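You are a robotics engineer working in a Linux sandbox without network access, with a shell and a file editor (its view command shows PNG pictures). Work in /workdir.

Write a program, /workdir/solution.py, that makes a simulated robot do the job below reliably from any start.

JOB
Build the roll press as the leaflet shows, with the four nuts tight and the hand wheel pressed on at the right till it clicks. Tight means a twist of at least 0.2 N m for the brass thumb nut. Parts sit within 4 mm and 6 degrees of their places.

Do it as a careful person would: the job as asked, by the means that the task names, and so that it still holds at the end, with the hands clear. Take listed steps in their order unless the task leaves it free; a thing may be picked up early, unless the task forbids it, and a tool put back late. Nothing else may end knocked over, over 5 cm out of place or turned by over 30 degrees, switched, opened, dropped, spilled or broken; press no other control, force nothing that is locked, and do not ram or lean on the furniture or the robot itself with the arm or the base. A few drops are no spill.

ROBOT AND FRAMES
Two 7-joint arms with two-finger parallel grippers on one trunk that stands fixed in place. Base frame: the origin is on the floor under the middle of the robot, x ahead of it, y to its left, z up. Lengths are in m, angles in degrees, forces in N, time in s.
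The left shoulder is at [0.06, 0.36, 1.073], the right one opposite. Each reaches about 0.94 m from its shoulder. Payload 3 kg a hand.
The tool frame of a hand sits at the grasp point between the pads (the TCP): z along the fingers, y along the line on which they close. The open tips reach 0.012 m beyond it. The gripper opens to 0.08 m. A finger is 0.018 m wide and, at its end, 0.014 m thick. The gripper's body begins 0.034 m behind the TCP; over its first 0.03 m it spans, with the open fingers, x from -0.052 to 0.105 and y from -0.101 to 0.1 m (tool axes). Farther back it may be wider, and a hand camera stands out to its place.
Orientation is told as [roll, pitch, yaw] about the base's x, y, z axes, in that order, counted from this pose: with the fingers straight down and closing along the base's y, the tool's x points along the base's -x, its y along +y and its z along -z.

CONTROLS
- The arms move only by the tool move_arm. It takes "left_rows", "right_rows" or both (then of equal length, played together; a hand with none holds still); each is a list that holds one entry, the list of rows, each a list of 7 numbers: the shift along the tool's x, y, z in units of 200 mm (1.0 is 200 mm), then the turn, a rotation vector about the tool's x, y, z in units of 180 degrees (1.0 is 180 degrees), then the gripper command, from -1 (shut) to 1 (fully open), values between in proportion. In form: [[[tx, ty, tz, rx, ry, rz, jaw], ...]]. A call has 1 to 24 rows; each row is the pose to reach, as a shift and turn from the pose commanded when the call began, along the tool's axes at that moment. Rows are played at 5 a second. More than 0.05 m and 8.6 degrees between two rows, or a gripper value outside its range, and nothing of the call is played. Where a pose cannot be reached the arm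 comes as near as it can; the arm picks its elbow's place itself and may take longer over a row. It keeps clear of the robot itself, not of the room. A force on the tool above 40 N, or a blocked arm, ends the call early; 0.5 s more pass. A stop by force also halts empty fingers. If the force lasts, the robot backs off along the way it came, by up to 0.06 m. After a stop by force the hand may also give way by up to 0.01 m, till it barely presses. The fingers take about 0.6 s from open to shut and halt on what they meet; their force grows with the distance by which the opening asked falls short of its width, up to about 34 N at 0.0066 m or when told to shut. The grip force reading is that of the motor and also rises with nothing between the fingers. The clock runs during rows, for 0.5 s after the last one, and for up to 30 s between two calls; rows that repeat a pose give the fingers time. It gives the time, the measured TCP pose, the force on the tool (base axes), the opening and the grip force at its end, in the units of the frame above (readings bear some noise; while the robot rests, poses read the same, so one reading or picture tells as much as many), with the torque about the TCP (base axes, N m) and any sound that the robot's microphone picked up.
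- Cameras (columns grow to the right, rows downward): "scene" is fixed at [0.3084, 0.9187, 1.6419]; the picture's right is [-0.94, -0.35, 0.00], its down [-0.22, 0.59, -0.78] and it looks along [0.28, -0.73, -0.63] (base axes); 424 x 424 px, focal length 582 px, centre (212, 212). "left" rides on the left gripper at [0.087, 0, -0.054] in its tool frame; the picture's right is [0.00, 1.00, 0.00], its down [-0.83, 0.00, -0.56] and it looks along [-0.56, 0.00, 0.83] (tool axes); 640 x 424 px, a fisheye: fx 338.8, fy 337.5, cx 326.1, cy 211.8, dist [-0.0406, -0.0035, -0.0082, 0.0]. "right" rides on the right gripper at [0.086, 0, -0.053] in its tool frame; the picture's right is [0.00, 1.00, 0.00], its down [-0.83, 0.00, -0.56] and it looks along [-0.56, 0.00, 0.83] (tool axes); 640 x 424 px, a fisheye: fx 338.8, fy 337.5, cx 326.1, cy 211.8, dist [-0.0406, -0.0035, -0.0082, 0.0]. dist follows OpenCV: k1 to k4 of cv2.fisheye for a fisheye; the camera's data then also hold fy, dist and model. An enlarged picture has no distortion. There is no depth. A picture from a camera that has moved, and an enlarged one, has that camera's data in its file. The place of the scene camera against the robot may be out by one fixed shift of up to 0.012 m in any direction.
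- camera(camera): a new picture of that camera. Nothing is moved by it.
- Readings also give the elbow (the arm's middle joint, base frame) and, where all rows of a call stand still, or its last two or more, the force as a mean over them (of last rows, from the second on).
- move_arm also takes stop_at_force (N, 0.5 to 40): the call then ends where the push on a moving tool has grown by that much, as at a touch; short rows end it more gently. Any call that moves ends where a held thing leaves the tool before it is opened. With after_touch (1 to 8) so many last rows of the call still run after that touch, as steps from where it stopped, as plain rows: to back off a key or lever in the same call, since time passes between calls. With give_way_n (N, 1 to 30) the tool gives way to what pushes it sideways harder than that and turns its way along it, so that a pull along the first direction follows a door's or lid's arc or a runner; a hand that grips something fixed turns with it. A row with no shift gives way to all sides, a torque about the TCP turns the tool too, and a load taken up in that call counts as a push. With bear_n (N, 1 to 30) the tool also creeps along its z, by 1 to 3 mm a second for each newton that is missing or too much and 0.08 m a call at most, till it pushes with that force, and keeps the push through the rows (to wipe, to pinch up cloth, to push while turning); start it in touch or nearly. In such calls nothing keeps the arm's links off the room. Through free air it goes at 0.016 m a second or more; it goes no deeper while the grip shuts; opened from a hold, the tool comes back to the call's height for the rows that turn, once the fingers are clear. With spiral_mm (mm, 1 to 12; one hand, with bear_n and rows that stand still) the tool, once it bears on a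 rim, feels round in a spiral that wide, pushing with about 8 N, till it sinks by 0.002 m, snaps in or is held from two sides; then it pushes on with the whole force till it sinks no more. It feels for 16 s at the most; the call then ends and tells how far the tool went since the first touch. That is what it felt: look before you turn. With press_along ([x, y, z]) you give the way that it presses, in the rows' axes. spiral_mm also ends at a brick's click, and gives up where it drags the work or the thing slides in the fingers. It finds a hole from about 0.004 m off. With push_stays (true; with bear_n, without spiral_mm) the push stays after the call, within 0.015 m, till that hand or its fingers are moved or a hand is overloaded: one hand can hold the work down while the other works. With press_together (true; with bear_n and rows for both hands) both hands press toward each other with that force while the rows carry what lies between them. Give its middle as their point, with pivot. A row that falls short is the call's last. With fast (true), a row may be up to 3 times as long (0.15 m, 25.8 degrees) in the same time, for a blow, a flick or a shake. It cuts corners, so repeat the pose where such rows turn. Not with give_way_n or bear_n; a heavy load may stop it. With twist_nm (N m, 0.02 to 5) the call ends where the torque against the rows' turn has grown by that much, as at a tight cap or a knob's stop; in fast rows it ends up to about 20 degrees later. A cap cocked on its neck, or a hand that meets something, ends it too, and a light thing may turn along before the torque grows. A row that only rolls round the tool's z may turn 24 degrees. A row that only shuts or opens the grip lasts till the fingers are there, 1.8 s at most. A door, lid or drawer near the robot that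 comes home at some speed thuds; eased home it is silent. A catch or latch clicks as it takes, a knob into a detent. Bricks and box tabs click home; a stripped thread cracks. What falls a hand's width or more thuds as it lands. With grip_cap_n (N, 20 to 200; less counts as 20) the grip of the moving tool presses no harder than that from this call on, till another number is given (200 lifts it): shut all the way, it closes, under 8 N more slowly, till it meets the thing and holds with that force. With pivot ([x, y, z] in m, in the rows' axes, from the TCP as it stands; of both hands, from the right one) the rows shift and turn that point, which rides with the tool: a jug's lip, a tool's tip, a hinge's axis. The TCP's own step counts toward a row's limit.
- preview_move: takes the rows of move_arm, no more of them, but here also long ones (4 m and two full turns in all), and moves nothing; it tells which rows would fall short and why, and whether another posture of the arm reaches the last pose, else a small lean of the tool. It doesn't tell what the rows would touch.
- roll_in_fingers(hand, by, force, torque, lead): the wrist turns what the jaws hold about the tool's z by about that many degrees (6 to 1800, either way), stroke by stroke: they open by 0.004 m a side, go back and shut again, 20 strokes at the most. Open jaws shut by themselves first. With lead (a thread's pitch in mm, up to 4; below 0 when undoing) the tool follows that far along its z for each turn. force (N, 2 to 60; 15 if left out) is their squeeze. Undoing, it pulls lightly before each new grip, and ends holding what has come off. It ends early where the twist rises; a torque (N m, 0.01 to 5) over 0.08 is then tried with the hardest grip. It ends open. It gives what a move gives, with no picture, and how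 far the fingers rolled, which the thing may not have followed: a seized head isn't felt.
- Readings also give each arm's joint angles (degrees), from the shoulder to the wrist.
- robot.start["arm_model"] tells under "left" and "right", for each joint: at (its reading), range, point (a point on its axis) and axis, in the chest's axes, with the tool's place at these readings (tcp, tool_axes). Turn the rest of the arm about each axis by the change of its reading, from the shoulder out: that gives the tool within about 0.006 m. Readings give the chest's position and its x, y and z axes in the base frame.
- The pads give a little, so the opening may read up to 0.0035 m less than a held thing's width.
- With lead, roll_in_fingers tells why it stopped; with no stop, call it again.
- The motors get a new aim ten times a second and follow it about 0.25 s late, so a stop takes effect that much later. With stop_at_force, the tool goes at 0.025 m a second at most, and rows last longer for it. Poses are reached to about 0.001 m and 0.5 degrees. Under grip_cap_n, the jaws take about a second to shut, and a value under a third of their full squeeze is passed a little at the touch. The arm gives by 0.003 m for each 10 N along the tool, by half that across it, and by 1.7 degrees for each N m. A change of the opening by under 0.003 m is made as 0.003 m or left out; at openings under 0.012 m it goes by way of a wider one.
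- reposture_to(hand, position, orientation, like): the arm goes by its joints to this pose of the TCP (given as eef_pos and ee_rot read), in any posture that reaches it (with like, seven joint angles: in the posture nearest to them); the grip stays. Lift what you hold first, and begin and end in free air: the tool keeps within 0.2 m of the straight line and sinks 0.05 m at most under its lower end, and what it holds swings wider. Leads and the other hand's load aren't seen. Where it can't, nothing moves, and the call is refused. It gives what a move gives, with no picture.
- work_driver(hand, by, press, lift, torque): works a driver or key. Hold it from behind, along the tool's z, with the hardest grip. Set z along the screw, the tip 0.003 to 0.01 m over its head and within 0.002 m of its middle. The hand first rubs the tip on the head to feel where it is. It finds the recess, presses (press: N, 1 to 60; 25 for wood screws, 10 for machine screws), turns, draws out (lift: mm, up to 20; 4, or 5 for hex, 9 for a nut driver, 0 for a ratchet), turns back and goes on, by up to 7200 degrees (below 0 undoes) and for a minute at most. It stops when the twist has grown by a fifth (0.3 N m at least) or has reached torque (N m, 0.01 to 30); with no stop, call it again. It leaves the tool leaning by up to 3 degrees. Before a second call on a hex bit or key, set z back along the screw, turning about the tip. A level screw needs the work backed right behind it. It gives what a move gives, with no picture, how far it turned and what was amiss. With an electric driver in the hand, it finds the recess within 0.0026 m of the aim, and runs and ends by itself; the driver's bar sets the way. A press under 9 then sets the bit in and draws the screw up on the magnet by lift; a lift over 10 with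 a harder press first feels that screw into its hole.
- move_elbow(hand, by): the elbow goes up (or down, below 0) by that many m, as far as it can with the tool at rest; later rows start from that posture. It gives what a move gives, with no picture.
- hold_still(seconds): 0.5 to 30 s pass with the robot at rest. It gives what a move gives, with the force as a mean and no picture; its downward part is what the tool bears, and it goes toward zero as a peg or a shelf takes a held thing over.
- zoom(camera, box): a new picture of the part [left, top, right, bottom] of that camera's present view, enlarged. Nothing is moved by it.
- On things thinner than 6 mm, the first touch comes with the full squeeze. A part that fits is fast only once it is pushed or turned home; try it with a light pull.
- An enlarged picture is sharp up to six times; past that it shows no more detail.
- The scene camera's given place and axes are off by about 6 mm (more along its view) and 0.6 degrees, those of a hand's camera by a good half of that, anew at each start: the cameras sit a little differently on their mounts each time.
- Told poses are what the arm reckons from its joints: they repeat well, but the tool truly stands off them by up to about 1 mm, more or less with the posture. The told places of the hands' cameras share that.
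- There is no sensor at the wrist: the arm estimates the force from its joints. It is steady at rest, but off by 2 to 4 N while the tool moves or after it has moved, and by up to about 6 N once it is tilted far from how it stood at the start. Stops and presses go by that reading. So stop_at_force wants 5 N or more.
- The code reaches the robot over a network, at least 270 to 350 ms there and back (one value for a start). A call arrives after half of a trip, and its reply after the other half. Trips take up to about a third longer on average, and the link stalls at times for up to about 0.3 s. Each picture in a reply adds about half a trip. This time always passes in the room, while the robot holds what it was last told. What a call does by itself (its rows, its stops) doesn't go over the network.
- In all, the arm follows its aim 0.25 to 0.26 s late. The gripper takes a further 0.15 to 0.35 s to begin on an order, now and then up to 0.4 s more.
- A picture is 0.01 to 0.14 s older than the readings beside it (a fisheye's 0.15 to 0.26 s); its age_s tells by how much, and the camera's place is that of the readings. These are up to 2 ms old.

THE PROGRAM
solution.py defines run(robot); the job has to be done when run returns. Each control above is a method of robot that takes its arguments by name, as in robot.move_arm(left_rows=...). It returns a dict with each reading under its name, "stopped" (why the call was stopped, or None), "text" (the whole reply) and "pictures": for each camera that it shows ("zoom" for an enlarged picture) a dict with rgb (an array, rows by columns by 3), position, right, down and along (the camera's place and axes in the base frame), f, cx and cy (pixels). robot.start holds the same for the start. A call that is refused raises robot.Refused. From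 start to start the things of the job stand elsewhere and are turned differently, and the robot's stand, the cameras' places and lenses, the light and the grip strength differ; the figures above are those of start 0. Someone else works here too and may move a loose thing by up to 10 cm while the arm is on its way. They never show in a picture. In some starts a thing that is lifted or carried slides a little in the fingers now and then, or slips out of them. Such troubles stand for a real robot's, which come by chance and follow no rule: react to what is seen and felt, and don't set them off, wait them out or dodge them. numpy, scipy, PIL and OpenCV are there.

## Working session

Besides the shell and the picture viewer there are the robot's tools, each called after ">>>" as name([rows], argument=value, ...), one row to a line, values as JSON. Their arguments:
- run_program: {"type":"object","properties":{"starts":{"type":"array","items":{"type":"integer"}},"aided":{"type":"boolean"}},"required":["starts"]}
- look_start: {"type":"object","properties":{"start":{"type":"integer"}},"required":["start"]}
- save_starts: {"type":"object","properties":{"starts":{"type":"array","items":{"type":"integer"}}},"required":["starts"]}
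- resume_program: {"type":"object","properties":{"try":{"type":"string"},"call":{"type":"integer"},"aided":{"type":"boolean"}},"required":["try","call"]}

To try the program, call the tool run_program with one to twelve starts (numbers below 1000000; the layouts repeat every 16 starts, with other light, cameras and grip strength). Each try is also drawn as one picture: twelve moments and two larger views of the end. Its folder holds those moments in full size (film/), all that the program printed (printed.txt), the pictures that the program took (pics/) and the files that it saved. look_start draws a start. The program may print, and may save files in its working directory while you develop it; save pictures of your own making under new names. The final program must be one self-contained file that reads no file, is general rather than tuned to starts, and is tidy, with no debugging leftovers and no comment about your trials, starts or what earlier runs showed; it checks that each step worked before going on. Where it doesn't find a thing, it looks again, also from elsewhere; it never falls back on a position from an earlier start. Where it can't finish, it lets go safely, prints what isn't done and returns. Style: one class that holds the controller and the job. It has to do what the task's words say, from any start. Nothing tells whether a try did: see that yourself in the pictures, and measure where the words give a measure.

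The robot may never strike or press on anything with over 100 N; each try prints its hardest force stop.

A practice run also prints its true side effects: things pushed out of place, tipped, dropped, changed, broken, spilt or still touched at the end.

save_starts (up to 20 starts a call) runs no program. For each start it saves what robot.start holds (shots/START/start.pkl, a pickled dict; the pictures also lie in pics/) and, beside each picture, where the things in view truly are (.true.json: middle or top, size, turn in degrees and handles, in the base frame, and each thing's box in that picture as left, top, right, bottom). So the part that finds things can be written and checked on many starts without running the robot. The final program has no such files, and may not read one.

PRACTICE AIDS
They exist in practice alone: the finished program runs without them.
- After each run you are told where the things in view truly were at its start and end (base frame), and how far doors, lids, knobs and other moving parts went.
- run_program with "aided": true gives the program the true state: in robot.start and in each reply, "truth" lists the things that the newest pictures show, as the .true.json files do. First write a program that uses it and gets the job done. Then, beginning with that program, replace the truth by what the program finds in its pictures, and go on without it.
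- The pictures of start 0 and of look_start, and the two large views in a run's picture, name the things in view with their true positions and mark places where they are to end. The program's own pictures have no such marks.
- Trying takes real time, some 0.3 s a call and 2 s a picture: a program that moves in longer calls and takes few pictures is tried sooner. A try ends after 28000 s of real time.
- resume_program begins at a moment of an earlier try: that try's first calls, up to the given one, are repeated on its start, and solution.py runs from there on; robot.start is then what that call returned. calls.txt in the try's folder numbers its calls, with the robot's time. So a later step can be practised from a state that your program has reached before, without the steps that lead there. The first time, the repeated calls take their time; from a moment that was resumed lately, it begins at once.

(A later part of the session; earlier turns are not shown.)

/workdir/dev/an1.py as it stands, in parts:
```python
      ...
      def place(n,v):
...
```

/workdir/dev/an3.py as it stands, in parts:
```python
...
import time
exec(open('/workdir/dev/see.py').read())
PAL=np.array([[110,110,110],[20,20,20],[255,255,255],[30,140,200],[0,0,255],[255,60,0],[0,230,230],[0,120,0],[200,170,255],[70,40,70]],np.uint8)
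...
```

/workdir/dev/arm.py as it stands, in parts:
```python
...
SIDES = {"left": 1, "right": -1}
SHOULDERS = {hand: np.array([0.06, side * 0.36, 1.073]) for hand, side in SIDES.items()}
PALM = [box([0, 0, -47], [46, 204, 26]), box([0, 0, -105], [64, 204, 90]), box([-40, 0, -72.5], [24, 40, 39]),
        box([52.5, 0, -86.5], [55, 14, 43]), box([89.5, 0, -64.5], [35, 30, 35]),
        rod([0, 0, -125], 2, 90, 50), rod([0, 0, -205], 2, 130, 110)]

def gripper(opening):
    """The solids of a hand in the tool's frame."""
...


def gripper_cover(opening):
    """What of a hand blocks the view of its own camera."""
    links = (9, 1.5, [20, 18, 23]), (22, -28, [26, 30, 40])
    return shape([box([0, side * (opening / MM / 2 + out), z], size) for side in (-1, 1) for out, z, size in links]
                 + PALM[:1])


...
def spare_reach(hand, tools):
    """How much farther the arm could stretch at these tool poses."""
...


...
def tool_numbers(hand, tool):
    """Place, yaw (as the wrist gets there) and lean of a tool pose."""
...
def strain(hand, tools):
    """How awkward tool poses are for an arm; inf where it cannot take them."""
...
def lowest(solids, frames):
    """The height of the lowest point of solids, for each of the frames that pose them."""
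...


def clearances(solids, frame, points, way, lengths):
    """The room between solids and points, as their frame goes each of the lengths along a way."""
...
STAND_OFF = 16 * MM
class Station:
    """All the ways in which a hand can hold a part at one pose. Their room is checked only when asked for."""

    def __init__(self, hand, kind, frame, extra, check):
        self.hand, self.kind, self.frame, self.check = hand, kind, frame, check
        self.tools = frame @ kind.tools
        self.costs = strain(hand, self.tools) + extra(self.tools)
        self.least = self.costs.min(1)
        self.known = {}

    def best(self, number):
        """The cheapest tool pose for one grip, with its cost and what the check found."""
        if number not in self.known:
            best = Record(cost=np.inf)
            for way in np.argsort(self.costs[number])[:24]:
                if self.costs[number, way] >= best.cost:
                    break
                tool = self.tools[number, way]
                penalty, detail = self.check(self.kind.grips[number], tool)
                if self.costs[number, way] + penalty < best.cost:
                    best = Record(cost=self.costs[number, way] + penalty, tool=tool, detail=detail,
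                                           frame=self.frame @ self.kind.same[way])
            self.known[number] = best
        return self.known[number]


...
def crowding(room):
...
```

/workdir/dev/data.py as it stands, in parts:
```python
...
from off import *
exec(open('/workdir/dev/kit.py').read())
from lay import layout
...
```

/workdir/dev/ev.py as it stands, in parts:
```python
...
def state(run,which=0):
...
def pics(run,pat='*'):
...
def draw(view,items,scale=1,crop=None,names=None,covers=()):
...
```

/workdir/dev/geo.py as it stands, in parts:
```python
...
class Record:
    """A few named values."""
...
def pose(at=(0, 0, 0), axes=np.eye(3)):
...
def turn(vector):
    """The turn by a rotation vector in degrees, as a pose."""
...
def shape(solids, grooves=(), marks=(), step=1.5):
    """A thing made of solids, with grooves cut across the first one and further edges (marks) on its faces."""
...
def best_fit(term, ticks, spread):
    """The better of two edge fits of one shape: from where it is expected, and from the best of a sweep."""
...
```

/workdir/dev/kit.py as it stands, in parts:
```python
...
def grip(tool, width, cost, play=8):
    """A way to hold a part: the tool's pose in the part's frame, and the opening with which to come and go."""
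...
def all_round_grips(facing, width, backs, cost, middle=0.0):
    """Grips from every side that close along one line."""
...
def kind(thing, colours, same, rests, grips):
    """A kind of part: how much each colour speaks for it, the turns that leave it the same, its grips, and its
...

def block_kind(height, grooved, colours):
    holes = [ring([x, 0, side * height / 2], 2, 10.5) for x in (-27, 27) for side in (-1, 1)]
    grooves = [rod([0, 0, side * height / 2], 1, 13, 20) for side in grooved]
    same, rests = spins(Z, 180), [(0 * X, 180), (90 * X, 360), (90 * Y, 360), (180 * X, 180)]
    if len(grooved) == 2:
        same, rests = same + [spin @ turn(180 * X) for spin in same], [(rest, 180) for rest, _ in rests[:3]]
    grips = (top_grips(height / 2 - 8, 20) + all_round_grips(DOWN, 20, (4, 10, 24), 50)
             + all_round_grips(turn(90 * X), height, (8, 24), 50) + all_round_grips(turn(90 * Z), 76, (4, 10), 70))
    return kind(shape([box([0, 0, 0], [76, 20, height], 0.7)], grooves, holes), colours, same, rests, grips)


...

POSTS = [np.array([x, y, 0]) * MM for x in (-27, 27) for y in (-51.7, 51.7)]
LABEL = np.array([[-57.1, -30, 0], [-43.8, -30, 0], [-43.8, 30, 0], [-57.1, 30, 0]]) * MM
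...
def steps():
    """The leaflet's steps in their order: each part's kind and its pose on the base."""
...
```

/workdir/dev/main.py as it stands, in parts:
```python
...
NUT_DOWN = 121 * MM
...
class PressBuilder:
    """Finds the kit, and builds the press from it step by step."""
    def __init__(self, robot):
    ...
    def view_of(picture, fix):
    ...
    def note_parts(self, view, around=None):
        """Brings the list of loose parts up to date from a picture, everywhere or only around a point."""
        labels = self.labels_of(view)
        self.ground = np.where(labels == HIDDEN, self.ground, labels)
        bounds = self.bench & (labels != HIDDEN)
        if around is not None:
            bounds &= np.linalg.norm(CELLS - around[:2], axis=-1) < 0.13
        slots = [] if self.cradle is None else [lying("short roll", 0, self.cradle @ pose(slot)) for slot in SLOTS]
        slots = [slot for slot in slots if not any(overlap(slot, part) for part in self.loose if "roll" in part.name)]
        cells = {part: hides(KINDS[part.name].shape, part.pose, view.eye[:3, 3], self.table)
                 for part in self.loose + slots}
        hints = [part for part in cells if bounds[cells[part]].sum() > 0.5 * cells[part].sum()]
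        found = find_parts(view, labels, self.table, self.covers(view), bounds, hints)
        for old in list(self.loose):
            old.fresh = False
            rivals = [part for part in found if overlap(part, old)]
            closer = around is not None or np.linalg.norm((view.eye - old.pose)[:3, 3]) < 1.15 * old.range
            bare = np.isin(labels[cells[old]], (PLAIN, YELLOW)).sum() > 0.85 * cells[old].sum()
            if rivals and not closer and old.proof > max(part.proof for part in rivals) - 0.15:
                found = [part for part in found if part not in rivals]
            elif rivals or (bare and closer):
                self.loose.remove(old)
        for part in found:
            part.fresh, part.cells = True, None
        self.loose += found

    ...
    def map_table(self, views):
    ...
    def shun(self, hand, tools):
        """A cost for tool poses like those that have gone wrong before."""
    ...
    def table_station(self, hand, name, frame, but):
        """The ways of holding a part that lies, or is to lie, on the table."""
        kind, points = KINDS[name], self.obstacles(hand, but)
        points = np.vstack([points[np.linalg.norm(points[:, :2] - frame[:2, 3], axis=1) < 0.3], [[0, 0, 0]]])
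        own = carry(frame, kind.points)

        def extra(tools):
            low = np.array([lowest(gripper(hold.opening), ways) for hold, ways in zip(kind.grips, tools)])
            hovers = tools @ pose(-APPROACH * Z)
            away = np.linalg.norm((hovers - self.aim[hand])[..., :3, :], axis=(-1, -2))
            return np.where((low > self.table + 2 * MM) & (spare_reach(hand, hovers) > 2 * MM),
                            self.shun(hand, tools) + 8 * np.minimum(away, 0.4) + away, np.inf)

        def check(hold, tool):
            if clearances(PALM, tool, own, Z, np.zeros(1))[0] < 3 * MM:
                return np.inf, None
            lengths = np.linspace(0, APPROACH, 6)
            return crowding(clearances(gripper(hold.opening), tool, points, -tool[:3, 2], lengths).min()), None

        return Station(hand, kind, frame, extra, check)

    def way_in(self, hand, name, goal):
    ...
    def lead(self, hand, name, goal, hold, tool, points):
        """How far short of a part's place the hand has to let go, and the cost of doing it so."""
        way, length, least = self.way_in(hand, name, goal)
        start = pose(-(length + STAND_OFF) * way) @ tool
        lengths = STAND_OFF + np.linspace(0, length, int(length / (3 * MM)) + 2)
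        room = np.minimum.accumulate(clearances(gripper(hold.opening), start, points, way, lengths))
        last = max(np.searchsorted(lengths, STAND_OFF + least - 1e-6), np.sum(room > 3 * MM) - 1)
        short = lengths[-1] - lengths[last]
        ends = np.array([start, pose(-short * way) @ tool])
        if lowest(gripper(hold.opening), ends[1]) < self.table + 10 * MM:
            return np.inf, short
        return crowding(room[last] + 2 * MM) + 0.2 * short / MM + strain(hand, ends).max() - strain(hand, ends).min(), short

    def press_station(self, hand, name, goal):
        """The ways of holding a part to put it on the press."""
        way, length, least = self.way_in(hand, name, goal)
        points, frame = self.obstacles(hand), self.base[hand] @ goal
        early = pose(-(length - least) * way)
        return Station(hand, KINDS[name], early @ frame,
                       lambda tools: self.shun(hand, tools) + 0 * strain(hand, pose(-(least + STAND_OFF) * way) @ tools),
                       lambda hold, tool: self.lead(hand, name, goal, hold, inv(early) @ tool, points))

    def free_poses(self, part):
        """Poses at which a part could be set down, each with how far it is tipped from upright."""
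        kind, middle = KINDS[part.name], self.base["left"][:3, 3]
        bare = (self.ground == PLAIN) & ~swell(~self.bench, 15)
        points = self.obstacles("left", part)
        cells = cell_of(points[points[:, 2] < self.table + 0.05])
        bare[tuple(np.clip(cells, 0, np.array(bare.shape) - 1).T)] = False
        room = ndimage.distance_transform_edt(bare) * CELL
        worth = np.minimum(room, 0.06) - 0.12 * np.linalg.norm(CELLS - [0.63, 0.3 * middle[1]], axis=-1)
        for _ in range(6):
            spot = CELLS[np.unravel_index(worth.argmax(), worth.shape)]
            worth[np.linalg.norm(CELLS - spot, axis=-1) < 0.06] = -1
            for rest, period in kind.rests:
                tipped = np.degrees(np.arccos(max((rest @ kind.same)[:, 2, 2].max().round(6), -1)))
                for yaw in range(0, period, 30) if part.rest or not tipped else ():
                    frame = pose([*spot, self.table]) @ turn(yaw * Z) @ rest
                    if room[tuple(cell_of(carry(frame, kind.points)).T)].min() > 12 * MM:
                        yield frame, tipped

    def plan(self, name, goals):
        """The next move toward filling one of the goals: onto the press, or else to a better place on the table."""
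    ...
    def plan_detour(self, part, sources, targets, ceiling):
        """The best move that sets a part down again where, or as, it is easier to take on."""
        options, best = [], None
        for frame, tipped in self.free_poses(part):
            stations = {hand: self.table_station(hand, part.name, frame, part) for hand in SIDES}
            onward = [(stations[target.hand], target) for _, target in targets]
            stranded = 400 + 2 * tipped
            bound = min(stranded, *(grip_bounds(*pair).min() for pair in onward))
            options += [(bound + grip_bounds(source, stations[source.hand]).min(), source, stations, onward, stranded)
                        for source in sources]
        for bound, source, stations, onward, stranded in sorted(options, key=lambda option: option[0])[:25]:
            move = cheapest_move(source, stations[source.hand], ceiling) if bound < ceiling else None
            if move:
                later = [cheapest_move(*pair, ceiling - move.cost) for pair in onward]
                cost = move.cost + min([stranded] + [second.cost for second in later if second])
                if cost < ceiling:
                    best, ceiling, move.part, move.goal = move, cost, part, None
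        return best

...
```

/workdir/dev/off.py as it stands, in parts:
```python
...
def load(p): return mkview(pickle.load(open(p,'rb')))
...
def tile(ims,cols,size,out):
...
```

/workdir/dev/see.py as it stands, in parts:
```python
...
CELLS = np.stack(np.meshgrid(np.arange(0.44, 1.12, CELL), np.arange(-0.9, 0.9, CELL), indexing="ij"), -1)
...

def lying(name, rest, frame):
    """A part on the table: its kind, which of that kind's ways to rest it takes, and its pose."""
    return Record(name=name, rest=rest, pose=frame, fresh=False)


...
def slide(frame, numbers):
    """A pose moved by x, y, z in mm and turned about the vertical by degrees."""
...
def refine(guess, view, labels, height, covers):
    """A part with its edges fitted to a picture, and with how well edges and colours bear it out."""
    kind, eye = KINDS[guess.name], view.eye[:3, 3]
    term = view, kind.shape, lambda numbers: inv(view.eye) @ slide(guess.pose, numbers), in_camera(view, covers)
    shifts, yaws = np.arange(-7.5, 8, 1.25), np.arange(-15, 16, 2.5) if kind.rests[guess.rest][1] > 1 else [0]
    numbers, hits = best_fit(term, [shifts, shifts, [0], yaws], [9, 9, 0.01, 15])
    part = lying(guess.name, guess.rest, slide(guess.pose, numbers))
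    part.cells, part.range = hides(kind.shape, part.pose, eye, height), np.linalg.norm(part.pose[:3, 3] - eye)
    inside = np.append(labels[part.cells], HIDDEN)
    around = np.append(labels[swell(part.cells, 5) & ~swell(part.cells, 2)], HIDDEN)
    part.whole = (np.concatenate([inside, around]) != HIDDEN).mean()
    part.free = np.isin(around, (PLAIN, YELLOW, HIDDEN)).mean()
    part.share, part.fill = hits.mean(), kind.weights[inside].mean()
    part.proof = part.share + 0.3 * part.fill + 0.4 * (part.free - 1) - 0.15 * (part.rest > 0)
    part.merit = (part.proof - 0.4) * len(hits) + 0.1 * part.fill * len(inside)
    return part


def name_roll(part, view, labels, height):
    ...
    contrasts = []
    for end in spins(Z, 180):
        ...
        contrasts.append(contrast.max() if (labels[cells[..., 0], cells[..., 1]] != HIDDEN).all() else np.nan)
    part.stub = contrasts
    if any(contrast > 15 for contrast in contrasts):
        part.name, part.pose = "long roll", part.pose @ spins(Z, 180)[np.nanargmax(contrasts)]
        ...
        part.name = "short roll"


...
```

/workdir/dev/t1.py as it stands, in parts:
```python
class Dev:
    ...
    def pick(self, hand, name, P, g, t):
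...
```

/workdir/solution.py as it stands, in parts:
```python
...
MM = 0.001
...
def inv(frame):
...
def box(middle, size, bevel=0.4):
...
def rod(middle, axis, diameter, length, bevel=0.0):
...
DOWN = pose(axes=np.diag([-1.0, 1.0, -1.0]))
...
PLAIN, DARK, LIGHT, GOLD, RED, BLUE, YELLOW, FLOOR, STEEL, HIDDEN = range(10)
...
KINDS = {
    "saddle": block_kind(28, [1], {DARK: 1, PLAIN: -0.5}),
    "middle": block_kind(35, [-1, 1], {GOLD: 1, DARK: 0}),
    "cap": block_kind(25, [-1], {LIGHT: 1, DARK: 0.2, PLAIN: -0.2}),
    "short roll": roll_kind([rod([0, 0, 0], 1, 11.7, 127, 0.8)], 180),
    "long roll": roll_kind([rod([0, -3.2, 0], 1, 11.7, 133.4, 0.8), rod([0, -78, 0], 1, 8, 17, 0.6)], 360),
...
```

```bash
cd /workdir; python3 - <<'E'
p='dev/see.py'; s=open(p).read()
s=s.replace('''def lying(name, rest, frame):
    """A part on the table: its kind, which of that kind's ways to rest it takes, and its pose."""
    return Record(name=name, rest=rest, pose=frame, fresh=False)''','''def lying(name, rest, frame, slack=6):
    """A part on the table: its kind, its way of resting, its pose, and by how many steps that may be off."""
    return Record(name=name, rest=rest, pose=frame, slack=slack, fresh=False)''')
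s=s.replace('''    shifts, yaws = np.arange(-7.5, 8, 1.25), np.arange(-15, 16, 2.5) if kind.rests[guess.rest][1] > 1 else [0]
    numbers, hits = best_fit(term, [shifts, shifts, [0], yaws], [9, 9, 0.01, 15])
    part = lying(guess.name, guess.rest, slide(guess.pose, numbers))
''','''    ticks = 1.25 * np.arange(-guess.slack, guess.slack + 1)
    numbers, hits = best_fit(term, [ticks, ticks, [0], 2 * ticks if kind.rests[guess.rest][1] > 1 else [0]],
                             [9, 9, 0.01, 15])
    part = lying(guess.name, guess.rest, slide(guess.pose, numbers), guess.slack)
''')
s=s.replace("    part.stub = contrasts\n","")
open(p,'w').write(s)
p='dev/main.py'; s=open(p).read()
s=s.replace('lying("short roll", 0, self.cradle @ pose(slot))','lying("short roll", 0, self.cradle @ pose(slot), 1)')
open(p,'w').write(s)
E
cat > dev/ev2.py <<'E'
exec(open('/workdir/dev/ev.py').read())
from multiprocessing import Pool
def nums(hand,t):
    n=tool_numbers(hand,t); return f'{n[0]*1000:.0f},{n[1]*1000:.0f},{n[2]*1000:.0f} y{n[3]:.0f} l{np.hypot(n[4],n[5]):.0f} sp{spare_reach(hand,t)*1000:.0f}'
def one(run):
  b=state(run)
  if 'cradle' not in b.__dict__:
    b.bench=np.abs(CELLS[...,0]-0.75)<0.2; b.cradle=None; b.loose=[]; b.ground=np.full(CELLS.shape[:2],HIDDEN,np.uint8)
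    V=pics(run,'survey_views')
    for v in V: v.eye=v.told@b.fix[v.hand]
    b.map_table(V)
  out=run; tot=0
  for step in steps():
    name,goals=step[0][0],[g for _,g in step]
    n=0
    while goals and n<8:
      t=time.time(); m=b.plan(name,goals); n+=1; tot=max(tot,time.time()-t)
      if not m: out+=f'\n  NO {name}'; break
      if m.cost>float(sys.argv[1]) or m.goal is None: out+=f'\n  {name[:5]} {m.hand[0]} c{m.cost:.0f} w{m.grip.width*1000:.0f} {nums(m.hand,m.pick.tool)} -> {"TABLE" if m.goal is None else "press"} {nums(m.hand,m.place.tool)}'
      b.loose.remove(m.part); b.aim[m.hand]=m.place.tool
      if m.goal is None:
        k=KINDS[name]; f=m.place.frame; rest=int(np.argmax([max((r@k.same)[:,2,:3]@f[2,:3]) for r,_ in k.rests]))
        b.loose.append(lying(name,rest,f))
      else:
        goals=[g for g in goals if g is not m.goal]; b.built.append((name,m.goal if name!='nut' else pose([*m.goal[:2,3],NUT_DOWN])))
  return out+f'\n  slowest {tot:.1f}s'
if __name__=='__main__':
  cv2.setNumThreads(1)
  for o in Pool(2).map(one,sys.argv[2:]): print(o)
E
OMP_NUM_THREADS=1 python3 dev/ev2.py 45 runs/007_*
```

```text
runs/007_start0
  saddl l c15 w20 789,350,760 y7 l5 sp53 -> TABLE 654,-86,760 y-90 l5 sp46
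  saddl r c48 w20 654,-86,760 y90 l0 sp143 -> press 780,-50,911 y-0 l0 sp22
  short r c52 w34 891,-386,765 y91 l16 sp17 -> press 780,-101,810 y90 l0 sp40
  middl l c12 w20 657,245,767 y42 l5 sp180 -> TABLE 654,-86,767 y-90 l5 sp47
  middl r c94 w76 654,-86,762 y0 l0 sp144 -> press 780,-153,912 y90 l0 sp57
  middl l c141 w76 880,108,767 y-166 l30 sp10 -> TABLE 656,63,767 y90 l30 sp162
  middl r c98 w76 656,58,762 y90 l0 sp71 -> press 780,-50,912 y90 l0 sp22
  cap l c13 w20 752,80,757 y14 l0 sp52 -> TABLE 746,168,757 y-60 l0 sp86
  cap l c1 w20 746,168,757 y-60 l0 sp86 -> TABLE 746,168,757 y-60 l0 sp86
  cap l c1 w20 746,168,757 y-60 l0 sp86 -> TABLE 746,168,757 y-60 l0 sp86
  cap l c1 w20 746,168,757 y-60 l0 sp86 -> TABLE 746,168,757 y-60 l0 sp86
  cap l c1 w20 746,168,757 y-60 l0 sp86 -> TABLE 746,168,757 y-60 l0 sp86
  cap l c1 w20 746,168,757 y-60 l0 sp86 -> TABLE 746,168,757 y-60 l0 sp86
  cap l c1 w20 746,168,757 y-60 l0 sp86 -> TABLE 746,168,757 y-60 l0 sp86
  sprin r c57 w18 701,-258,757 y0 l0 sp148 -> press 807,-153,907 y60 l0 sp31
  sprin r c58 w18 748,-550,757 y30 l0 sp84 -> press 753,-153,907 y60 l0 sp83
  sprin r c63 w18 618,-199,757 y60 l0 sp214 -> press 753,-49,907 y75 l0 sp46
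  sprin r c68 w18 628,-429,757 y60 l10 sp209 -> press 806,-50,907 y180 l10 sp30
  nut r c72 w26 624,-252,759 y165 l10 sp190 -> press 752,-51,919 y60 l10 sp76
  nut r c71 w26 688,-387,759 y75 l10 sp174 -> press 806,-154,919 y60 l10 sp57
  nut r c71 w26 660,-490,759 y75 l10 sp182 -> press 752,-154,919 y60 l10 sp109
  nut r c73 w26 586,-337,759 y135 l10 sp245 -> press 806,-51,919 y45 l10 sp31
  wheel r c91 w51 657,137,765 y45 l10 sp55 -> press 780,-196,843 y-78 l80 sp70
  slowest 20.6s
runs/007_start1
  saddl l c54 w20 657,58,760 y-102 l25 sp100 -> TABLE 688,-68,760 y-180 l25 sp94
  short r c58 w34 768,-198,765 y80 l0 sp73 -> press 778,100,809 y90 l42 sp38
  middl l c90 w76 748,278,762 y-61 l0 sp105 -> press 780,151,911 y-90 l0 sp56
  middl l c109 w76 626,380,762 y-148 l0 sp229 -> press 780,48,911 y-90 l0 sp21
  long  r c50 w34 703,-188,765 y80 l10 sp145 -> press 779,100,845 y91 l16 sp4
  NO cap
  sprin l c58 w18 647,-20,757 y0 l0 sp98 -> press 807,151,906 y-60 l0 sp30
  sprin r c66 w18 750,-84,757 y90 l10 sp66 -> press 752,47,907 y75 l10 sp28
  sprin r c82 w18 785,-327,762 y60 l20 sp103 -> press 803,46,912 y30 l20 sp26
  sprin r c90 w18 743,-423,761 y60 l30 sp140 -> press 750,147,911 y60 l30 sp35
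  nut l c70 w26 591,-138,758 y-75 l10 sp97 -> press 752,49,918 y-60 l10 sp75
  nut l c71 w26 596,-39,758 y-105 l10 sp140 -> press 806,152,918 y-60 l10 sp56
  nut r c82 w26 588,-343,758 y90 l20 sp262 -> press 804,47,918 y30 l20 sp25
  nut r c95 w26 840,-75,758 y45 l20 sp21 -> press 750,149,918 y45 l20 sp14
  wheel r c94 w51 658,187,765 y15 l20 sp41 -> press 779,5,843 y-79 l71 sp61
  slowest 21.7s
runs/007_start11
  saddl r c125 w76 746,108,758 y214 l20 sp26 -> press 780,-151,909 y90 l20 sp33
  saddl l c65 w20 856,54,763 y-27 l20 sp5 -> TABLE 644,-206,763 y-90 l20 sp26
  middl l c13 w20 618,369,767 y-39 l5 sp226 -> TABLE 640,134,767 y-90 l5 sp169
  middl r c92 w76 640,134,762 y-0 l0 sp37 -> press 780,-152,913 y90 l0 sp56
  middl l c30 w20 880,218,767 y-155 l25 sp25 -> TABLE 640,134,767 y-90 l25 sp137
  middl r c100 w76 640,134,762 y-0 l0 sp37 -> press 780,-49,913 y90 l0 sp21
  cap l c9 w20 752,376,757 y-31 l0 sp105 -> TABLE 668,188,757 y-60 l0 sp165
  cap r c109 w76 665,186,762 y210 l20 sp40 -> press 780,-149,913 y90 l20 sp32
  cap l c7 w20 761,244,757 y-120 l0 sp87 -> TABLE 668,188,757 y-60 l0 sp165
  cap l c1 w20 668,188,757 y-60 l0 sp165 -> TABLE 668,188,757 y-60 l0 sp165
  cap l c1 w20 668,188,757 y-60 l0 sp165 -> TABLE 668,188,757 y-60 l0 sp165
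  cap l c1 w20 668,188,757 y-60 l0 sp165 -> TABLE 668,188,757 y-60 l0 sp165
  cap l c1 w20 668,188,757 y-60 l0 sp165 -> TABLE 668,188,757 y-60 l0 sp165
  cap l c1 w20 668,188,757 y-60 l0 sp165 -> TABLE 668,188,757 y-60 l0 sp165
  sprin r c58 w18 626,-82,757 y75 l0 sp166 -> press 807,-152,908 y60 l0 sp30
  sprin r c66 w18 607,-259,757 y60 l10 sp216 -> press 753,-48,907 y90 l10 sp30
  sprin r c81 w18 878,-284,762 y30 l20 sp30 -> press 752,-155,913 y60 l20 sp133
  NO spring
  nut r c71 w26 689,-545,759 y60 l10 sp148 -> press 752,-50,919 y60 l10 sp76
  nut r c71 w26 705,-242,759 y75 l10 sp154 -> press 807,-153,919 y60 l10 sp56
  nut r c72 w26 622,-321,759 y120 l10 sp217 -> press 753,-154,919 y60 l10 sp108
  nut r c73 w26 604,-372,759 y120 l10 sp232 -> press 806,-50,919 y45 l10 sp30
  wheel r c92 w51 647,32,765 y75 l10 sp117 -> press 781,-196,844 y-77 l80 sp68
  slowest 22.3s
runs/007_start2
  saddl l c29 w20 758,257,760 y-89 l0 sp93 -> TABLE 618,-98,760 y-90 l0 sp77
  short r c66 w34 906,-345,765 y98 l16 sp2 -> press 779,-99,810 y90 l0 sp40
  middl l c5 w20 706,289,767 y-88 l0 sp149 -> TABLE 618,-98,767 y-90 l0 sp78
  middl r c92 w76 618,-98,762 y0 l0 sp181 -> press 779,-151,912 y90 l0 sp57
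  middl l c14 w20 612,368,767 y-63 l5 sp238 -> TABLE 618,-98,767 y-90 l5 sp67
  middl r c100 w76 618,-98,762 y0 l0 sp181 -> press 779,-48,912 y90 l0 sp22
  cap r c146 w76 654,-62,761 y200 l30 sp203 -> press 779,-156,912 y-90 l30 sp81
  cap l c96 w76 837,202,757 y11 l10 sp35 -> TABLE 639,-152,757 y-0 l10 sp49
  sprin r c57 w18 660,7,757 y0 l0 sp94 -> press 806,-151,907 y60 l0 sp31
  sprin r c55 w18 698,-223,757 y60 l0 sp145 -> press 752,-151,907 y60 l0 sp83
  sprin r c58 w18 699,-594,757 y30 l0 sp117 -> press 752,-48,907 y75 l0 sp47
  sprin r c68 w18 612,-451,757 y60 l10 sp223 -> press 805,-48,907 y180 l10 sp31
  nut r c72 w26 602,-245,759 y165 l10 sp210 -> press 751,-49,919 y60 l10 sp76
  nut r c70 w26 740,-426,759 y60 l10 sp126 -> press 805,-152,919 y60 l10 sp57
  nut r c72 w26 655,-293,759 y105 l10 sp191 -> press 751,-152,919 y60 l10 sp109
  nut r c72 w26 632,-403,759 y105 l10 sp210 -> press 805,-49,919 y45 l10 sp31
  wheel r c91 w51 625,138,765 y45 l10 sp78 -> press 779,-194,843 y-77 l80 sp69
  slowest 21.9s
runs/007_start3
  saddl l c7 w20 692,342,761 y3 l0 sp165 -> TABLE 700,148,761 y0 l0 sp124
  saddl l c4 w20 700,148,761 y0 l0 sp124 -> TABLE 700,148,761 y0 l0 sp124
  saddl l c4 w20 700,148,761 y0 l0 sp124 -> TABLE 700,148,761 y0 l0 sp124
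  saddl l c4 w20 700,148,761 y0 l0 sp124 -> TABLE 700,148,761 y0 l0 sp124
  saddl l c4 w20 700,148,761 y0 l0 sp124 -> TABLE 700,148,761 y0 l0 sp124
  saddl l c4 w20 700,148,761 y0 l0 sp124 -> TABLE 700,148,761 y0 l0 sp124
  saddl l c4 w20 700,148,761 y0 l0 sp124 -> TABLE 700,148,761 y0 l0 sp124
  short r c105 w34 905,-250,769 y98 l20 sp7 -> press 779,1,814 y90 l6 sp19
  middl l c107 w76 842,281,762 y-47 l0 sp13 -> press 780,52,912 y-90 l0 sp23
  middl r c8 w20 650,36,768 y29 l0 sp88 -> TABLE 640,-50,768 y90 l0 sp141
  middl r c99 w76 640,-50,762 y0 l0 sp140 -> press 780,-51,912 y90 l0 sp22
  cap l c73 w20 890,135,761 y-43 l30 sp8 -> TABLE 650,-218,761 y-90 l30 sp28
  sprin l c58 w18 582,-200,757 y-90 l0 sp33 -> press 753,52,907 y-75 l0 sp48
  sprin r c59 w18 763,-144,757 y45 l0 sp63 -> press 753,-51,907 y75 l0 sp47
  sprin l c68 w18 616,-143,757 y-45 l10 sp80 -> press 806,53,907 y-15 l10 sp35
  sprin r c68 w18 607,-401,757 y60 l10 sp231 -> press 806,-51,907 y180 l10 sp31
  nut l c70 w26 660,-143,759 y-15 l10 sp44 -> press 806,54,919 y-60 l10 sp27
  nut r c72 w26 793,-414,759 y30 l10 sp89 -> press 752,-52,919 y60 l10 sp76
  nut r c71 w26 714,-325,759 y75 l10 sp151 -> press 752,52,919 y60 l10 sp31
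  nut r c73 w26 619,-322,759 y120 l10 sp219 -> press 806,-52,919 y45 l10 sp31
  wheel r c96 w51 662,235,766 y75 l30 sp21 -> press 780,-94,843 y-90 l60 sp69
  slowest 14.9s
runs/007_start5
  saddl l c16 w20 831,239,760 y-116 l0 sp19 -> TABLE 634,66,760 y0 l0 sp152
  middl l c95 w76 762,298,762 y5 l0 sp94 -> press 780,52,912 y-90 l0 sp23
  middl l c117 w76 855,394,762 y-111 l10 sp15 -> TABLE 677,22,762 y-180 l10 sp122
  middl r c107 w76 678,22,762 y-0 l0 sp72 -> press 780,-52,912 y90 l0 sp22
  sprin r c58 w18 750,-367,757 y0 l0 sp108 -> press 753,-52,907 y75 l0 sp47
  sprin l c59 w18 630,-149,757 y-180 l0 sp34 -> press 753,52,907 y-75 l0 sp48
  sprin r c68 w18 797,-483,757 y30 l10 sp75 -> press 807,-52,907 y15 l10 sp34
  sprin l c74 w18 693,86,757 y15 l10 sp132 -> press 806,52,906 y-15 l10 sp34
  nut l c72 w26 598,-61,759 y-90 l10 sp133 -> press 806,53,918 y-60 l10 sp27
  nut r c72 w26 682,-395,759 y75 l10 sp178 -> press 753,-53,919 y60 l10 sp77
  nut r c72 w26 659,-334,759 y105 l10 sp188 -> press 753,51,919 y60 l10 sp31
  nut r c73 w26 582,-336,759 y135 l10 sp248 -> press 806,-53,919 y45 l10 sp31
  wheel l c6 w51 754,186,765 y-60 l0 sp84 -> TABLE 682,196,765 y-60 l0 sp155
  wheel r c94 w51 682,196,765 y45 l20 sp23 -> press 780,-95,843 y-80 l71 sp81
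  slowest 16.7s
runs/007_start7
  short r c54 w34 841,-76,765 y-54 l16 sp15 -> TABLE 662,-142,759 y60 l0 sp157
  middl l c95 w76 633,484,762 y-98 l0 sp210 -> press 779,148,911 y-90 l0 sp56
  middl l c104 w76 847,427,762 y-55 l0 sp10 -> press 780,251,911 y-90 l0 sp78
  long  r c103 w34 789,-115,769 y126 l10 sp27 -> press 775,201,847 y95 l51 sp3
  sprin l c57 w18 694,69,757 y0 l0 sp100 -> press 806,148,906 y-60 l0 sp30
  sprin l c56 w18 735,32,757 y-60 l0 sp48 -> press 752,148,906 y-60 l0 sp82
  sprin l c59 w18 650,113,757 y-30 l0 sp157 -> press 753,252,906 y-60 l0 sp105
  sprin l c121 w18 700,-239,760 y-195 l40 sp4 -> press 805,245,910 y-105 l40 sp57
  nut l c71 w26 685,-11,759 y-75 l10 sp93 -> press 752,253,918 y-45 l10 sp134
  nut l c71 w26 593,-113,759 y-90 l10 sp106 -> press 806,252,918 y-45 l10 sp80
  nut l c72 w26 604,-21,759 y-105 l10 sp143 -> press 806,149,918 y-60 l10 sp56
  nut l c78 w26 596,-273,758 y-60 l20 sp26 -> press 750,150,917 y-45 l20 sp143
  wheel l c120 w51 635,406,765 y-60 l30 sp246 -> press 779,105,842 y-53 l76 sp22
  slowest 32.5s
runs/007_start8
  short r c58 w34 796,-209,766 y87 l0 sp48 -> press 779,100,809 y90 l42 sp37
  middl l c108 w76 733,-19,762 y-88 l0 sp27 -> press 779,152,912 y-90 l0 sp57
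  middl l c97 w76 858,445,762 y-142 l10 sp23 -> TABLE 669,98,762 y0 l10 sp103
  middl l c96 w76 668,98,762 y0 l0 sp136 -> press 779,49,912 y-90 l0 sp22
  long  r c51 w34 731,-206,766 y87 l10 sp119 -> press 780,100,845 y91 l16 sp3
  sprin l c57 w18 695,-71,757 y0 l0 sp31 -> press 806,152,907 y-60 l0 sp31
  sprin l c65 w18 662,-137,757 y-45 l0 sp19 -> press 752,152,907 y-60 l0 sp83
  sprin r c66 w18 772,-87,757 y90 l10 sp47 -> press 753,47,907 y60 l10 sp33
  sprin r c115 w18 857,-46,762 y60 l30 sp5 -> press 802,48,912 y0 l30 sp41
  nut l c70 w26 616,-143,759 y-75 l10 sp75 -> press 752,50,919 y-60 l10 sp76
  nut l c70 w26 586,-240,759 y-60 l10 sp32 -> press 806,153,919 y-60 l10 sp57
  nut l c71 w26 640,-34,759 y-90 l10 sp114 -> press 752,153,919 y-60 l10 sp109
  nut r c85 w26 660,-245,759 y135 l20 sp143 -> press 805,47,918 y30 l20 sp24
  wheel l c8 w51 735,229,766 y-60 l0 sp111 -> TABLE 668,98,766 y-15 l0 sp137
  wheel r c92 w51 668,98,766 y30 l10 sp70 -> press 781,5,843 y-77 l80 sp47
  slowest 22.5ssol:1198: RuntimeWarning: invalid value encountered in multiply
sol:1198: RuntimeWarning: invalid value encountered in multiply
sol:1190: RuntimeWarning: invalid value encountered in scalar subtract
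sol:1190: RuntimeWarning: invalid value encountered in scalar subtract
```

```bash
cd /workdir; python3 - <<'E'
p='dev/main.py'; s=open(p).read()
s=s.replace('''        return Station(hand, KINDS[name], early @ frame,
                       lambda tools: self.shun(hand, tools) + 0 * strain(hand, pose(-(least + STAND_OFF) * way) @ tools),
                       lambda hold, tool: self.lead(hand, name, goal, hold, inv(early) @ tool, points))
''','''
        def extra(tools):
            return np.where(np.isfinite(strain(hand, pose(-(least + STAND_OFF) * way) @ tools)),
                            self.shun(hand, tools), np.inf)

        return Station(hand, KINDS[name], early @ frame, extra,
                       lambda hold, tool: self.lead(hand, name, goal, hold, inv(early) @ tool, points))
''')
s=s.replace('''        ends = np.array([start, pose(-short * way) @ tool])
        if lowest(gripper(hold.opening), ends[1]) < self.table + 10 * MM:
            return np.inf, short
        return crowding(room[last] + 2 * MM) + 0.2 * short / MM + strain(hand, ends).max() - strain(hand, ends).min(), short
''','''        if lowest(gripper(hold.opening), pose(-short * way) @ tool) < self.table + 10 * MM:
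            return np.inf, short
        return crowding(room[last] + 2 * MM) + 0.2 * short / MM, short
''')
s=s.replace('''        room = np.minimum.accumulate(clearances(gripper(hold.opening), start, points, way, lengths))
        last = max(np.searchsorted(lengths, STAND_OFF + least - 1e-6), np.sum(room > 3 * MM) - 1)
''','''        room = clearances(gripper(hold.opening), start, points, way, lengths)
        room[spare_reach(hand, start + np.multiply.outer(lengths, pose(way) - np.eye(4))) < 2 * MM] = -1
        room = np.minimum.accumulate(room)
        last = max(np.searchsorted(lengths, STAND_OFF + least - 1e-6), np.sum(room > 3 * MM) - 1)
''')
s=s.replace('''            stranded = 400 + 2 * tipped
''','''            better = tipped < tipping(kind, part.pose) - 1 or np.linalg.norm((frame - part.pose)[:2, 3]) > 0.15
            stranded = 400 + 2 * tipped if better else np.inf
''')
s=s.replace('''        options, best = [], None
        for frame, tipped in self.free_poses(part):''','''        kind, options, best = KINDS[part.name], [], None
        for frame, tipped in self.free_poses(part):''')
s=s.replace('''                tipped = np.degrees(np.arccos(max((rest @ kind.same)[:, 2, 2].max().round(6), -1)))
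''','''                tipped = tipping(kind, rest)
''')
open(p,'w').write(s)
p='dev/kit.py'; s=open(p).read()
s=s.replace('''def block_kind(''','''def tipping(kind, frame):
    """By how many degrees a part of a kind is tipped from upright."""
    return np.degrees(np.arccos((frame @ kind.same)[:, 2, 2].max().round(3)))


def block_kind(''')
open(p,'w').write(s)
E
OMP_NUM_THREADS=1 python3 dev/ev2.py 78 runs/007_* | grep -v "^  nut . c7"
```

```text
runs/007_start0
  middl l c129 w76 882,109,761 y-166 l40 sp18 -> TABLE 656,-147,761 y-150 l40 sp40
  slowest 5.6s
runs/007_start1
  NO cap
  slowest 8.6s
runs/007_start11
  saddl l c63 w20 856,54,760 y-27 l25 sp14 -> TABLE 640,134,760 y-120 l25 sp153
  NO spring
  slowest 4.4s
runs/007_start2
  cap l c134 w20 834,223,765 y101 l60 sp35 -> press 759,-152,914 y-180 l60 sp52
  slowest 3.1s
runs/007_start3
  short r c104 w34 905,-250,769 y98 l20 sp7 -> press 779,1,814 y90 l6 sp19
  slowest 1.3s
runs/007_start5
  wheel r c88 w51 754,186,768 y195 l40 sp2 -> press 780,-98,843 y90 l50 sp72
  slowest 9.5s
runs/007_start7
  short r c55 w34 841,-76,765 y-54 l16 sp15 -> TABLE 662,-142,759 y90 l0 sp157
  long  r c89 w34 789,-115,769 y126 l10 sp27 -> press 775,201,847 y95 l51 sp3
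  sprin l c79 w18 706,-241,758 y-210 l40 sp4 -> press 807,251,907 y-105 l40 sp57
  slowest 3.0s
runs/007_start8
  middl r c97 w76 733,-19,762 y92 l0 sp44 -> TABLE 640,44,762 y120 l0 sp92
  sprin r c115 w18 857,-46,762 y60 l30 sp5 -> press 802,48,912 y0 l30 sp41
  wheel l c6 w51 735,229,766 y-60 l0 sp111 -> TABLE 640,44,766 y-60 l0 sp138
  slowest 8.4s
```

```bash
cd /workdir; ls runs/007_start11 runs/007_start11/film | head -70 | tr '\n' ' '; cat > /tmp/a.py <<'E'
exec(open('/workdir/dev/ev.py').read())
ims=[]
for s in (0,5,9):
  st=pickle.load(open(f'/workdir/shots/{s}/start.pkl','rb'))
  v=PressBuilder.view_of(st['pictures']['scene'],np.eye(4)); items=[]
  for h in SIDES:
    T=pose(st[h+'_eef_pos'],Rotation.from_euler('xyz',st[h+'_ee_rot'],degrees=True).as_matrix())@DOWN
    ims.append(draw(v,[(shape(gripper(0.08),step=6),T)],4,crop=60))
tile(ims,3,600,'/workdir/v/a.png')
E
python3 /tmp/a.py
```

```text
runs/007_start11: calls.txt film film.png log.txt p001_survey_views.pkl p002_survey_views.pkl p003_survey_views.pkl p004_survey_views.pkl p005_calibrate.pkl p006_calibrate.pkl p007_calibrate.pkl p008_calibrate.pkl p009_calibrate.pkl p010_calibrate.pkl p011_calibrate.pkl p012_calibrate.pkl p013_calibrate.pkl p014_calibrate.pkl p015_calibrate.pkl p016_calibrate.pkl p017_run.pkl p018_run.pkl p019_run.pkl p020_run.pkl p021_run.pkl p022_run.pkl p023_run.pkl p024_run.pkl p025_run.pkl pics printed.txt solution.py state_0036_surveyed.pkl  runs/007_start11/film: 00_0s.png 01_17s.png 02_32s.png 03_41s.png 04_53s.png 05_66s.png 06_81s.png 07_99s.png 08_113s.png 09_121s.png 10_139s.png 11_151s.png 
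```

View /workdir/v/a.png

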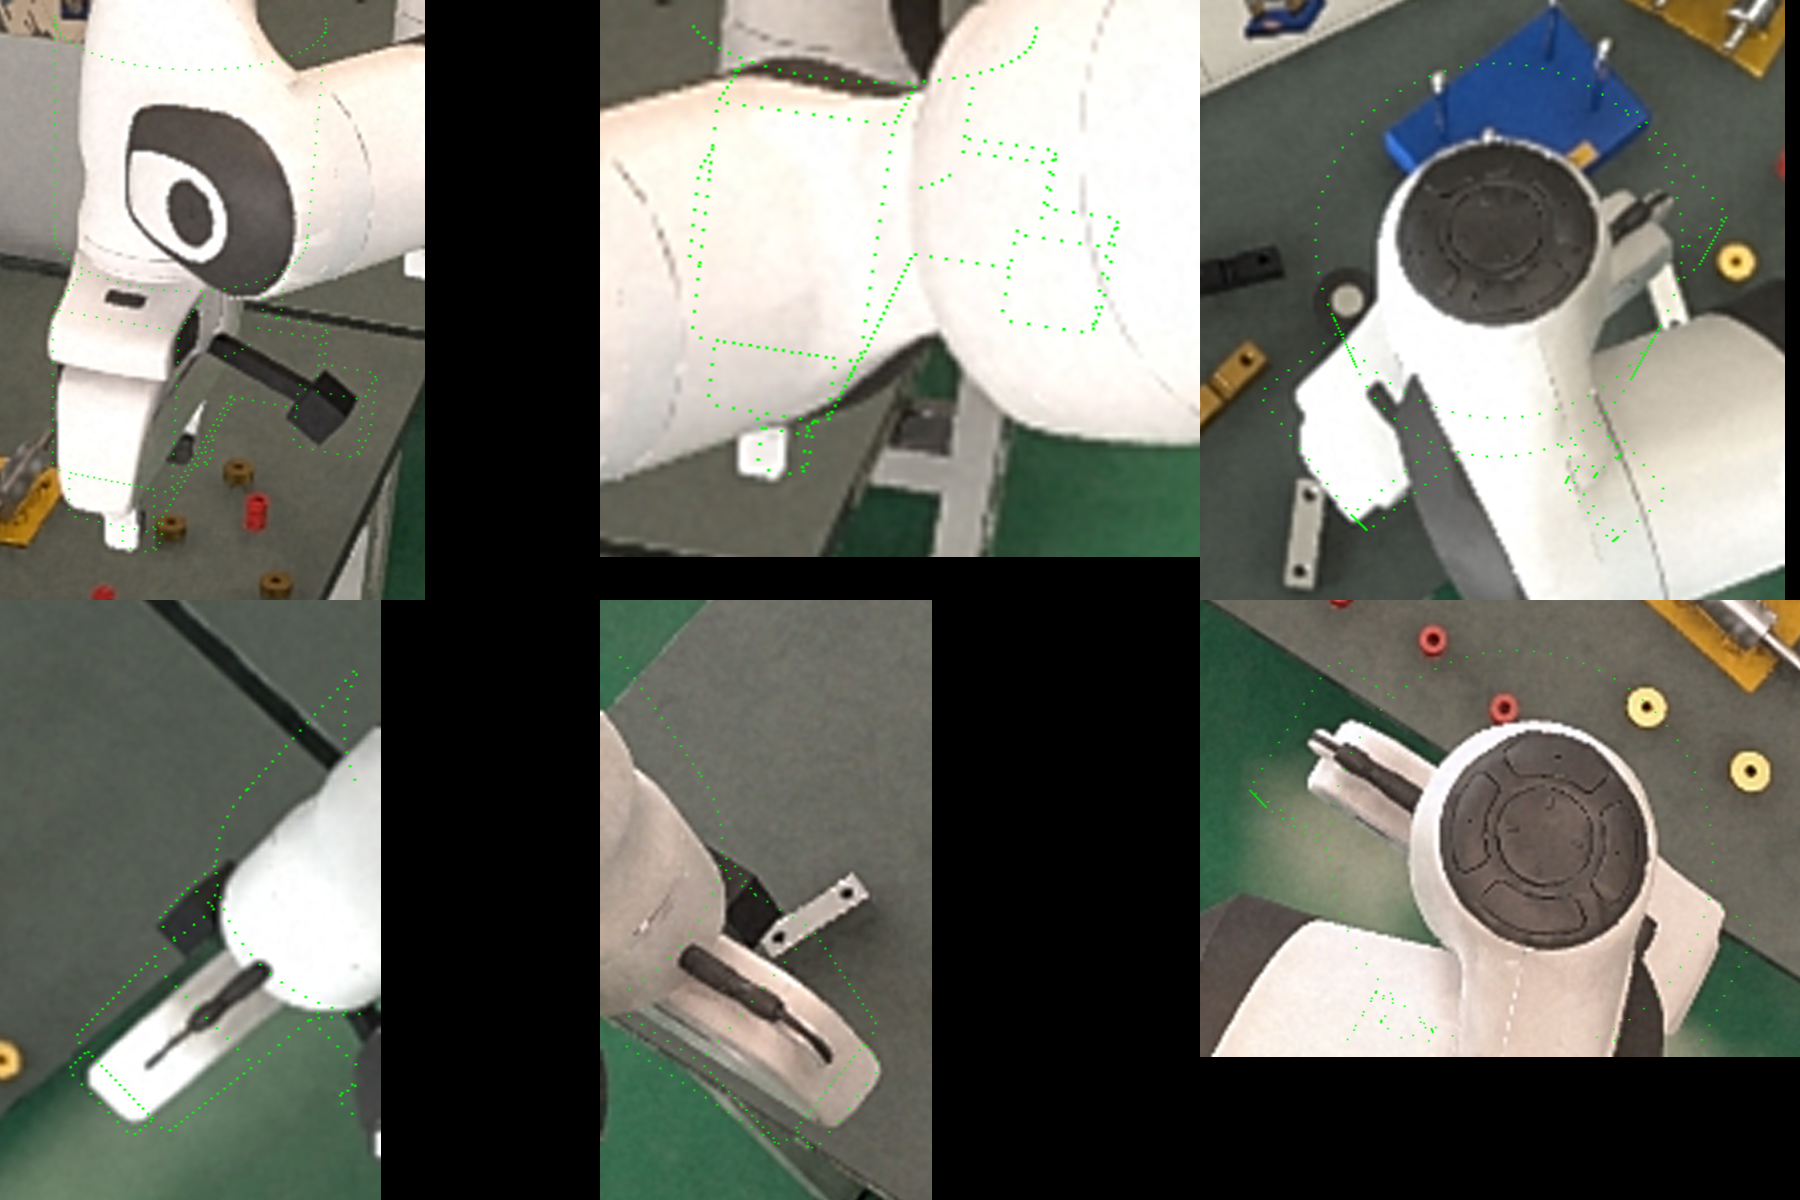

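```bash
cd /workdir; python3 - <<'E'
p='dev/arm.py'; s=open(p).read()
s=s.replace('''PALM = [box([0, 0, -47], [46, 204, 26]), box([0, 0, -105], [64, 204, 90]), box([-40, 0, -72.5], [24, 40, 39]),
        box([52.5, 0, -86.5], [55, 14, 43]), box([89.5, 0, -64.5], [35, 30, 35]),
        rod([0, 0, -125], 2, 90, 50), rod([0, 0, -205], 2, 130, 110)]''','''PALM = [box([0, 0, -64], [44, 204, 60]), box([0, 0, -85], [60, 130, 50]), box([-40, 0, -72.5], [24, 40, 39]),
        box([52.5, 0, -86.5], [55, 14, 43]), box([89.5, 0, -64.5], [35, 30, 35]), box([0, 50, -130], [66, 90, 44]),
        rod([0, 0, -125], 2, 90, 50), rod([0, 0, -205], 2, 130, 110)]''')
s=s.replace('''                 + PALM[:1])''','''                 + [box([0, 0, -47], [46, 204, 26])])''')
s=s.replace('''    def __init__(self, hand, kind, frame, extra, check):
        self.hand, self.kind, self.frame, self.check = hand, kind, frame, check
        self.tools = frame @ kind.tools
        self.costs = strain(hand, self.tools) + extra(self.tools)
''','''    def __init__(self, hand, kind, frame, extra, check, skews=(0,)):
        self.hand, self.kind, self.frame, self.check = hand, kind, frame, check
        self.tools = np.concatenate([frame @ kind.tools @ turn(skew * X) for skew in skews], 1)
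        self.costs = strain(hand, self.tools) + extra(self.tools) + 2.5 * np.repeat(np.abs(skews), len(kind.same))
''')
s=s.replace("frame=self.frame @ self.kind.same[way])","frame=self.frame @ self.kind.same[way % len(self.kind.same)])")
s=s.replace("[:24]:","[:60]:")
open(p,'w').write(s)
p='dev/main.py'; s=open(p).read()
s=s.replace('''        return Station(hand, kind, frame, extra, check)
''','''        lies_there = but is not None and but.pose is frame
        return Station(hand, kind, frame, extra, check, SKEWS.get(name, (0,)) if lies_there else (0,))
''')
open(p,'w').write(s)
p='dev/kit.py'; s=open(p).read()
s=s.replace("all_round_grips(turn(90 * Z), 76, (4, 10), 70))","all_round_grips(turn(90 * Z), 76, (4, 10), 100))")
s=s.replace('''POSTS = [''','''SKEWS = {**dict.fromkeys(("saddle", "middle", "cap", "spring"), (0, -8, 8, -16, 16)), "nut": (0, -8, 8)}

POSTS = [''')
open(p,'w').write(s)
E
OMP_NUM_THREADS=1 python3 dev/ev2.py 78 runs/007_* | grep -v "^  nut . c7"
```

```text
runs/007_start0
  middl l c120 w20 885,109,767 y107 l41 sp4 -> press 780,-152,917 y-180 l40 sp16
  slowest 11.5s
runs/007_start1
  NO cap
  slowest 20.2s
runs/007_start11
  saddl l c63 w20 856,54,760 y-27 l25 sp14 -> TABLE 640,134,760 y-120 l25 sp153
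  NO spring
  slowest 10.2s
runs/007_start2
  cap l c55 w20 837,202,760 y-79 l8 sp30 -> TABLE 618,-96,760 y-90 l0 sp78
  slowest 4.4s
runs/007_start3
  short r c104 w34 905,-250,769 y98 l20 sp7 -> press 779,1,814 y90 l6 sp19
  slowest 1.3s
runs/007_start5
  wheel r c87 w51 754,186,768 y195 l40 sp2 -> press 780,-98,843 y90 l50 sp72
  slowest 19.5s
runs/007_start7
  short r c55 w34 841,-76,765 y-54 l16 sp15 -> TABLE 662,-142,759 y90 l0 sp157
  long  r c89 w34 789,-115,769 y126 l10 sp27 -> press 775,201,847 y95 l51 sp3
  sprin l c79 w18 706,-241,758 y-210 l40 sp4 -> press 807,251,907 y-105 l40 sp57
  slowest 3.0s
runs/007_start8
  wheel l c6 w51 735,229,766 y-60 l0 sp111 -> TABLE 640,44,766 y-60 l0 sp138
  slowest 18.5s
```

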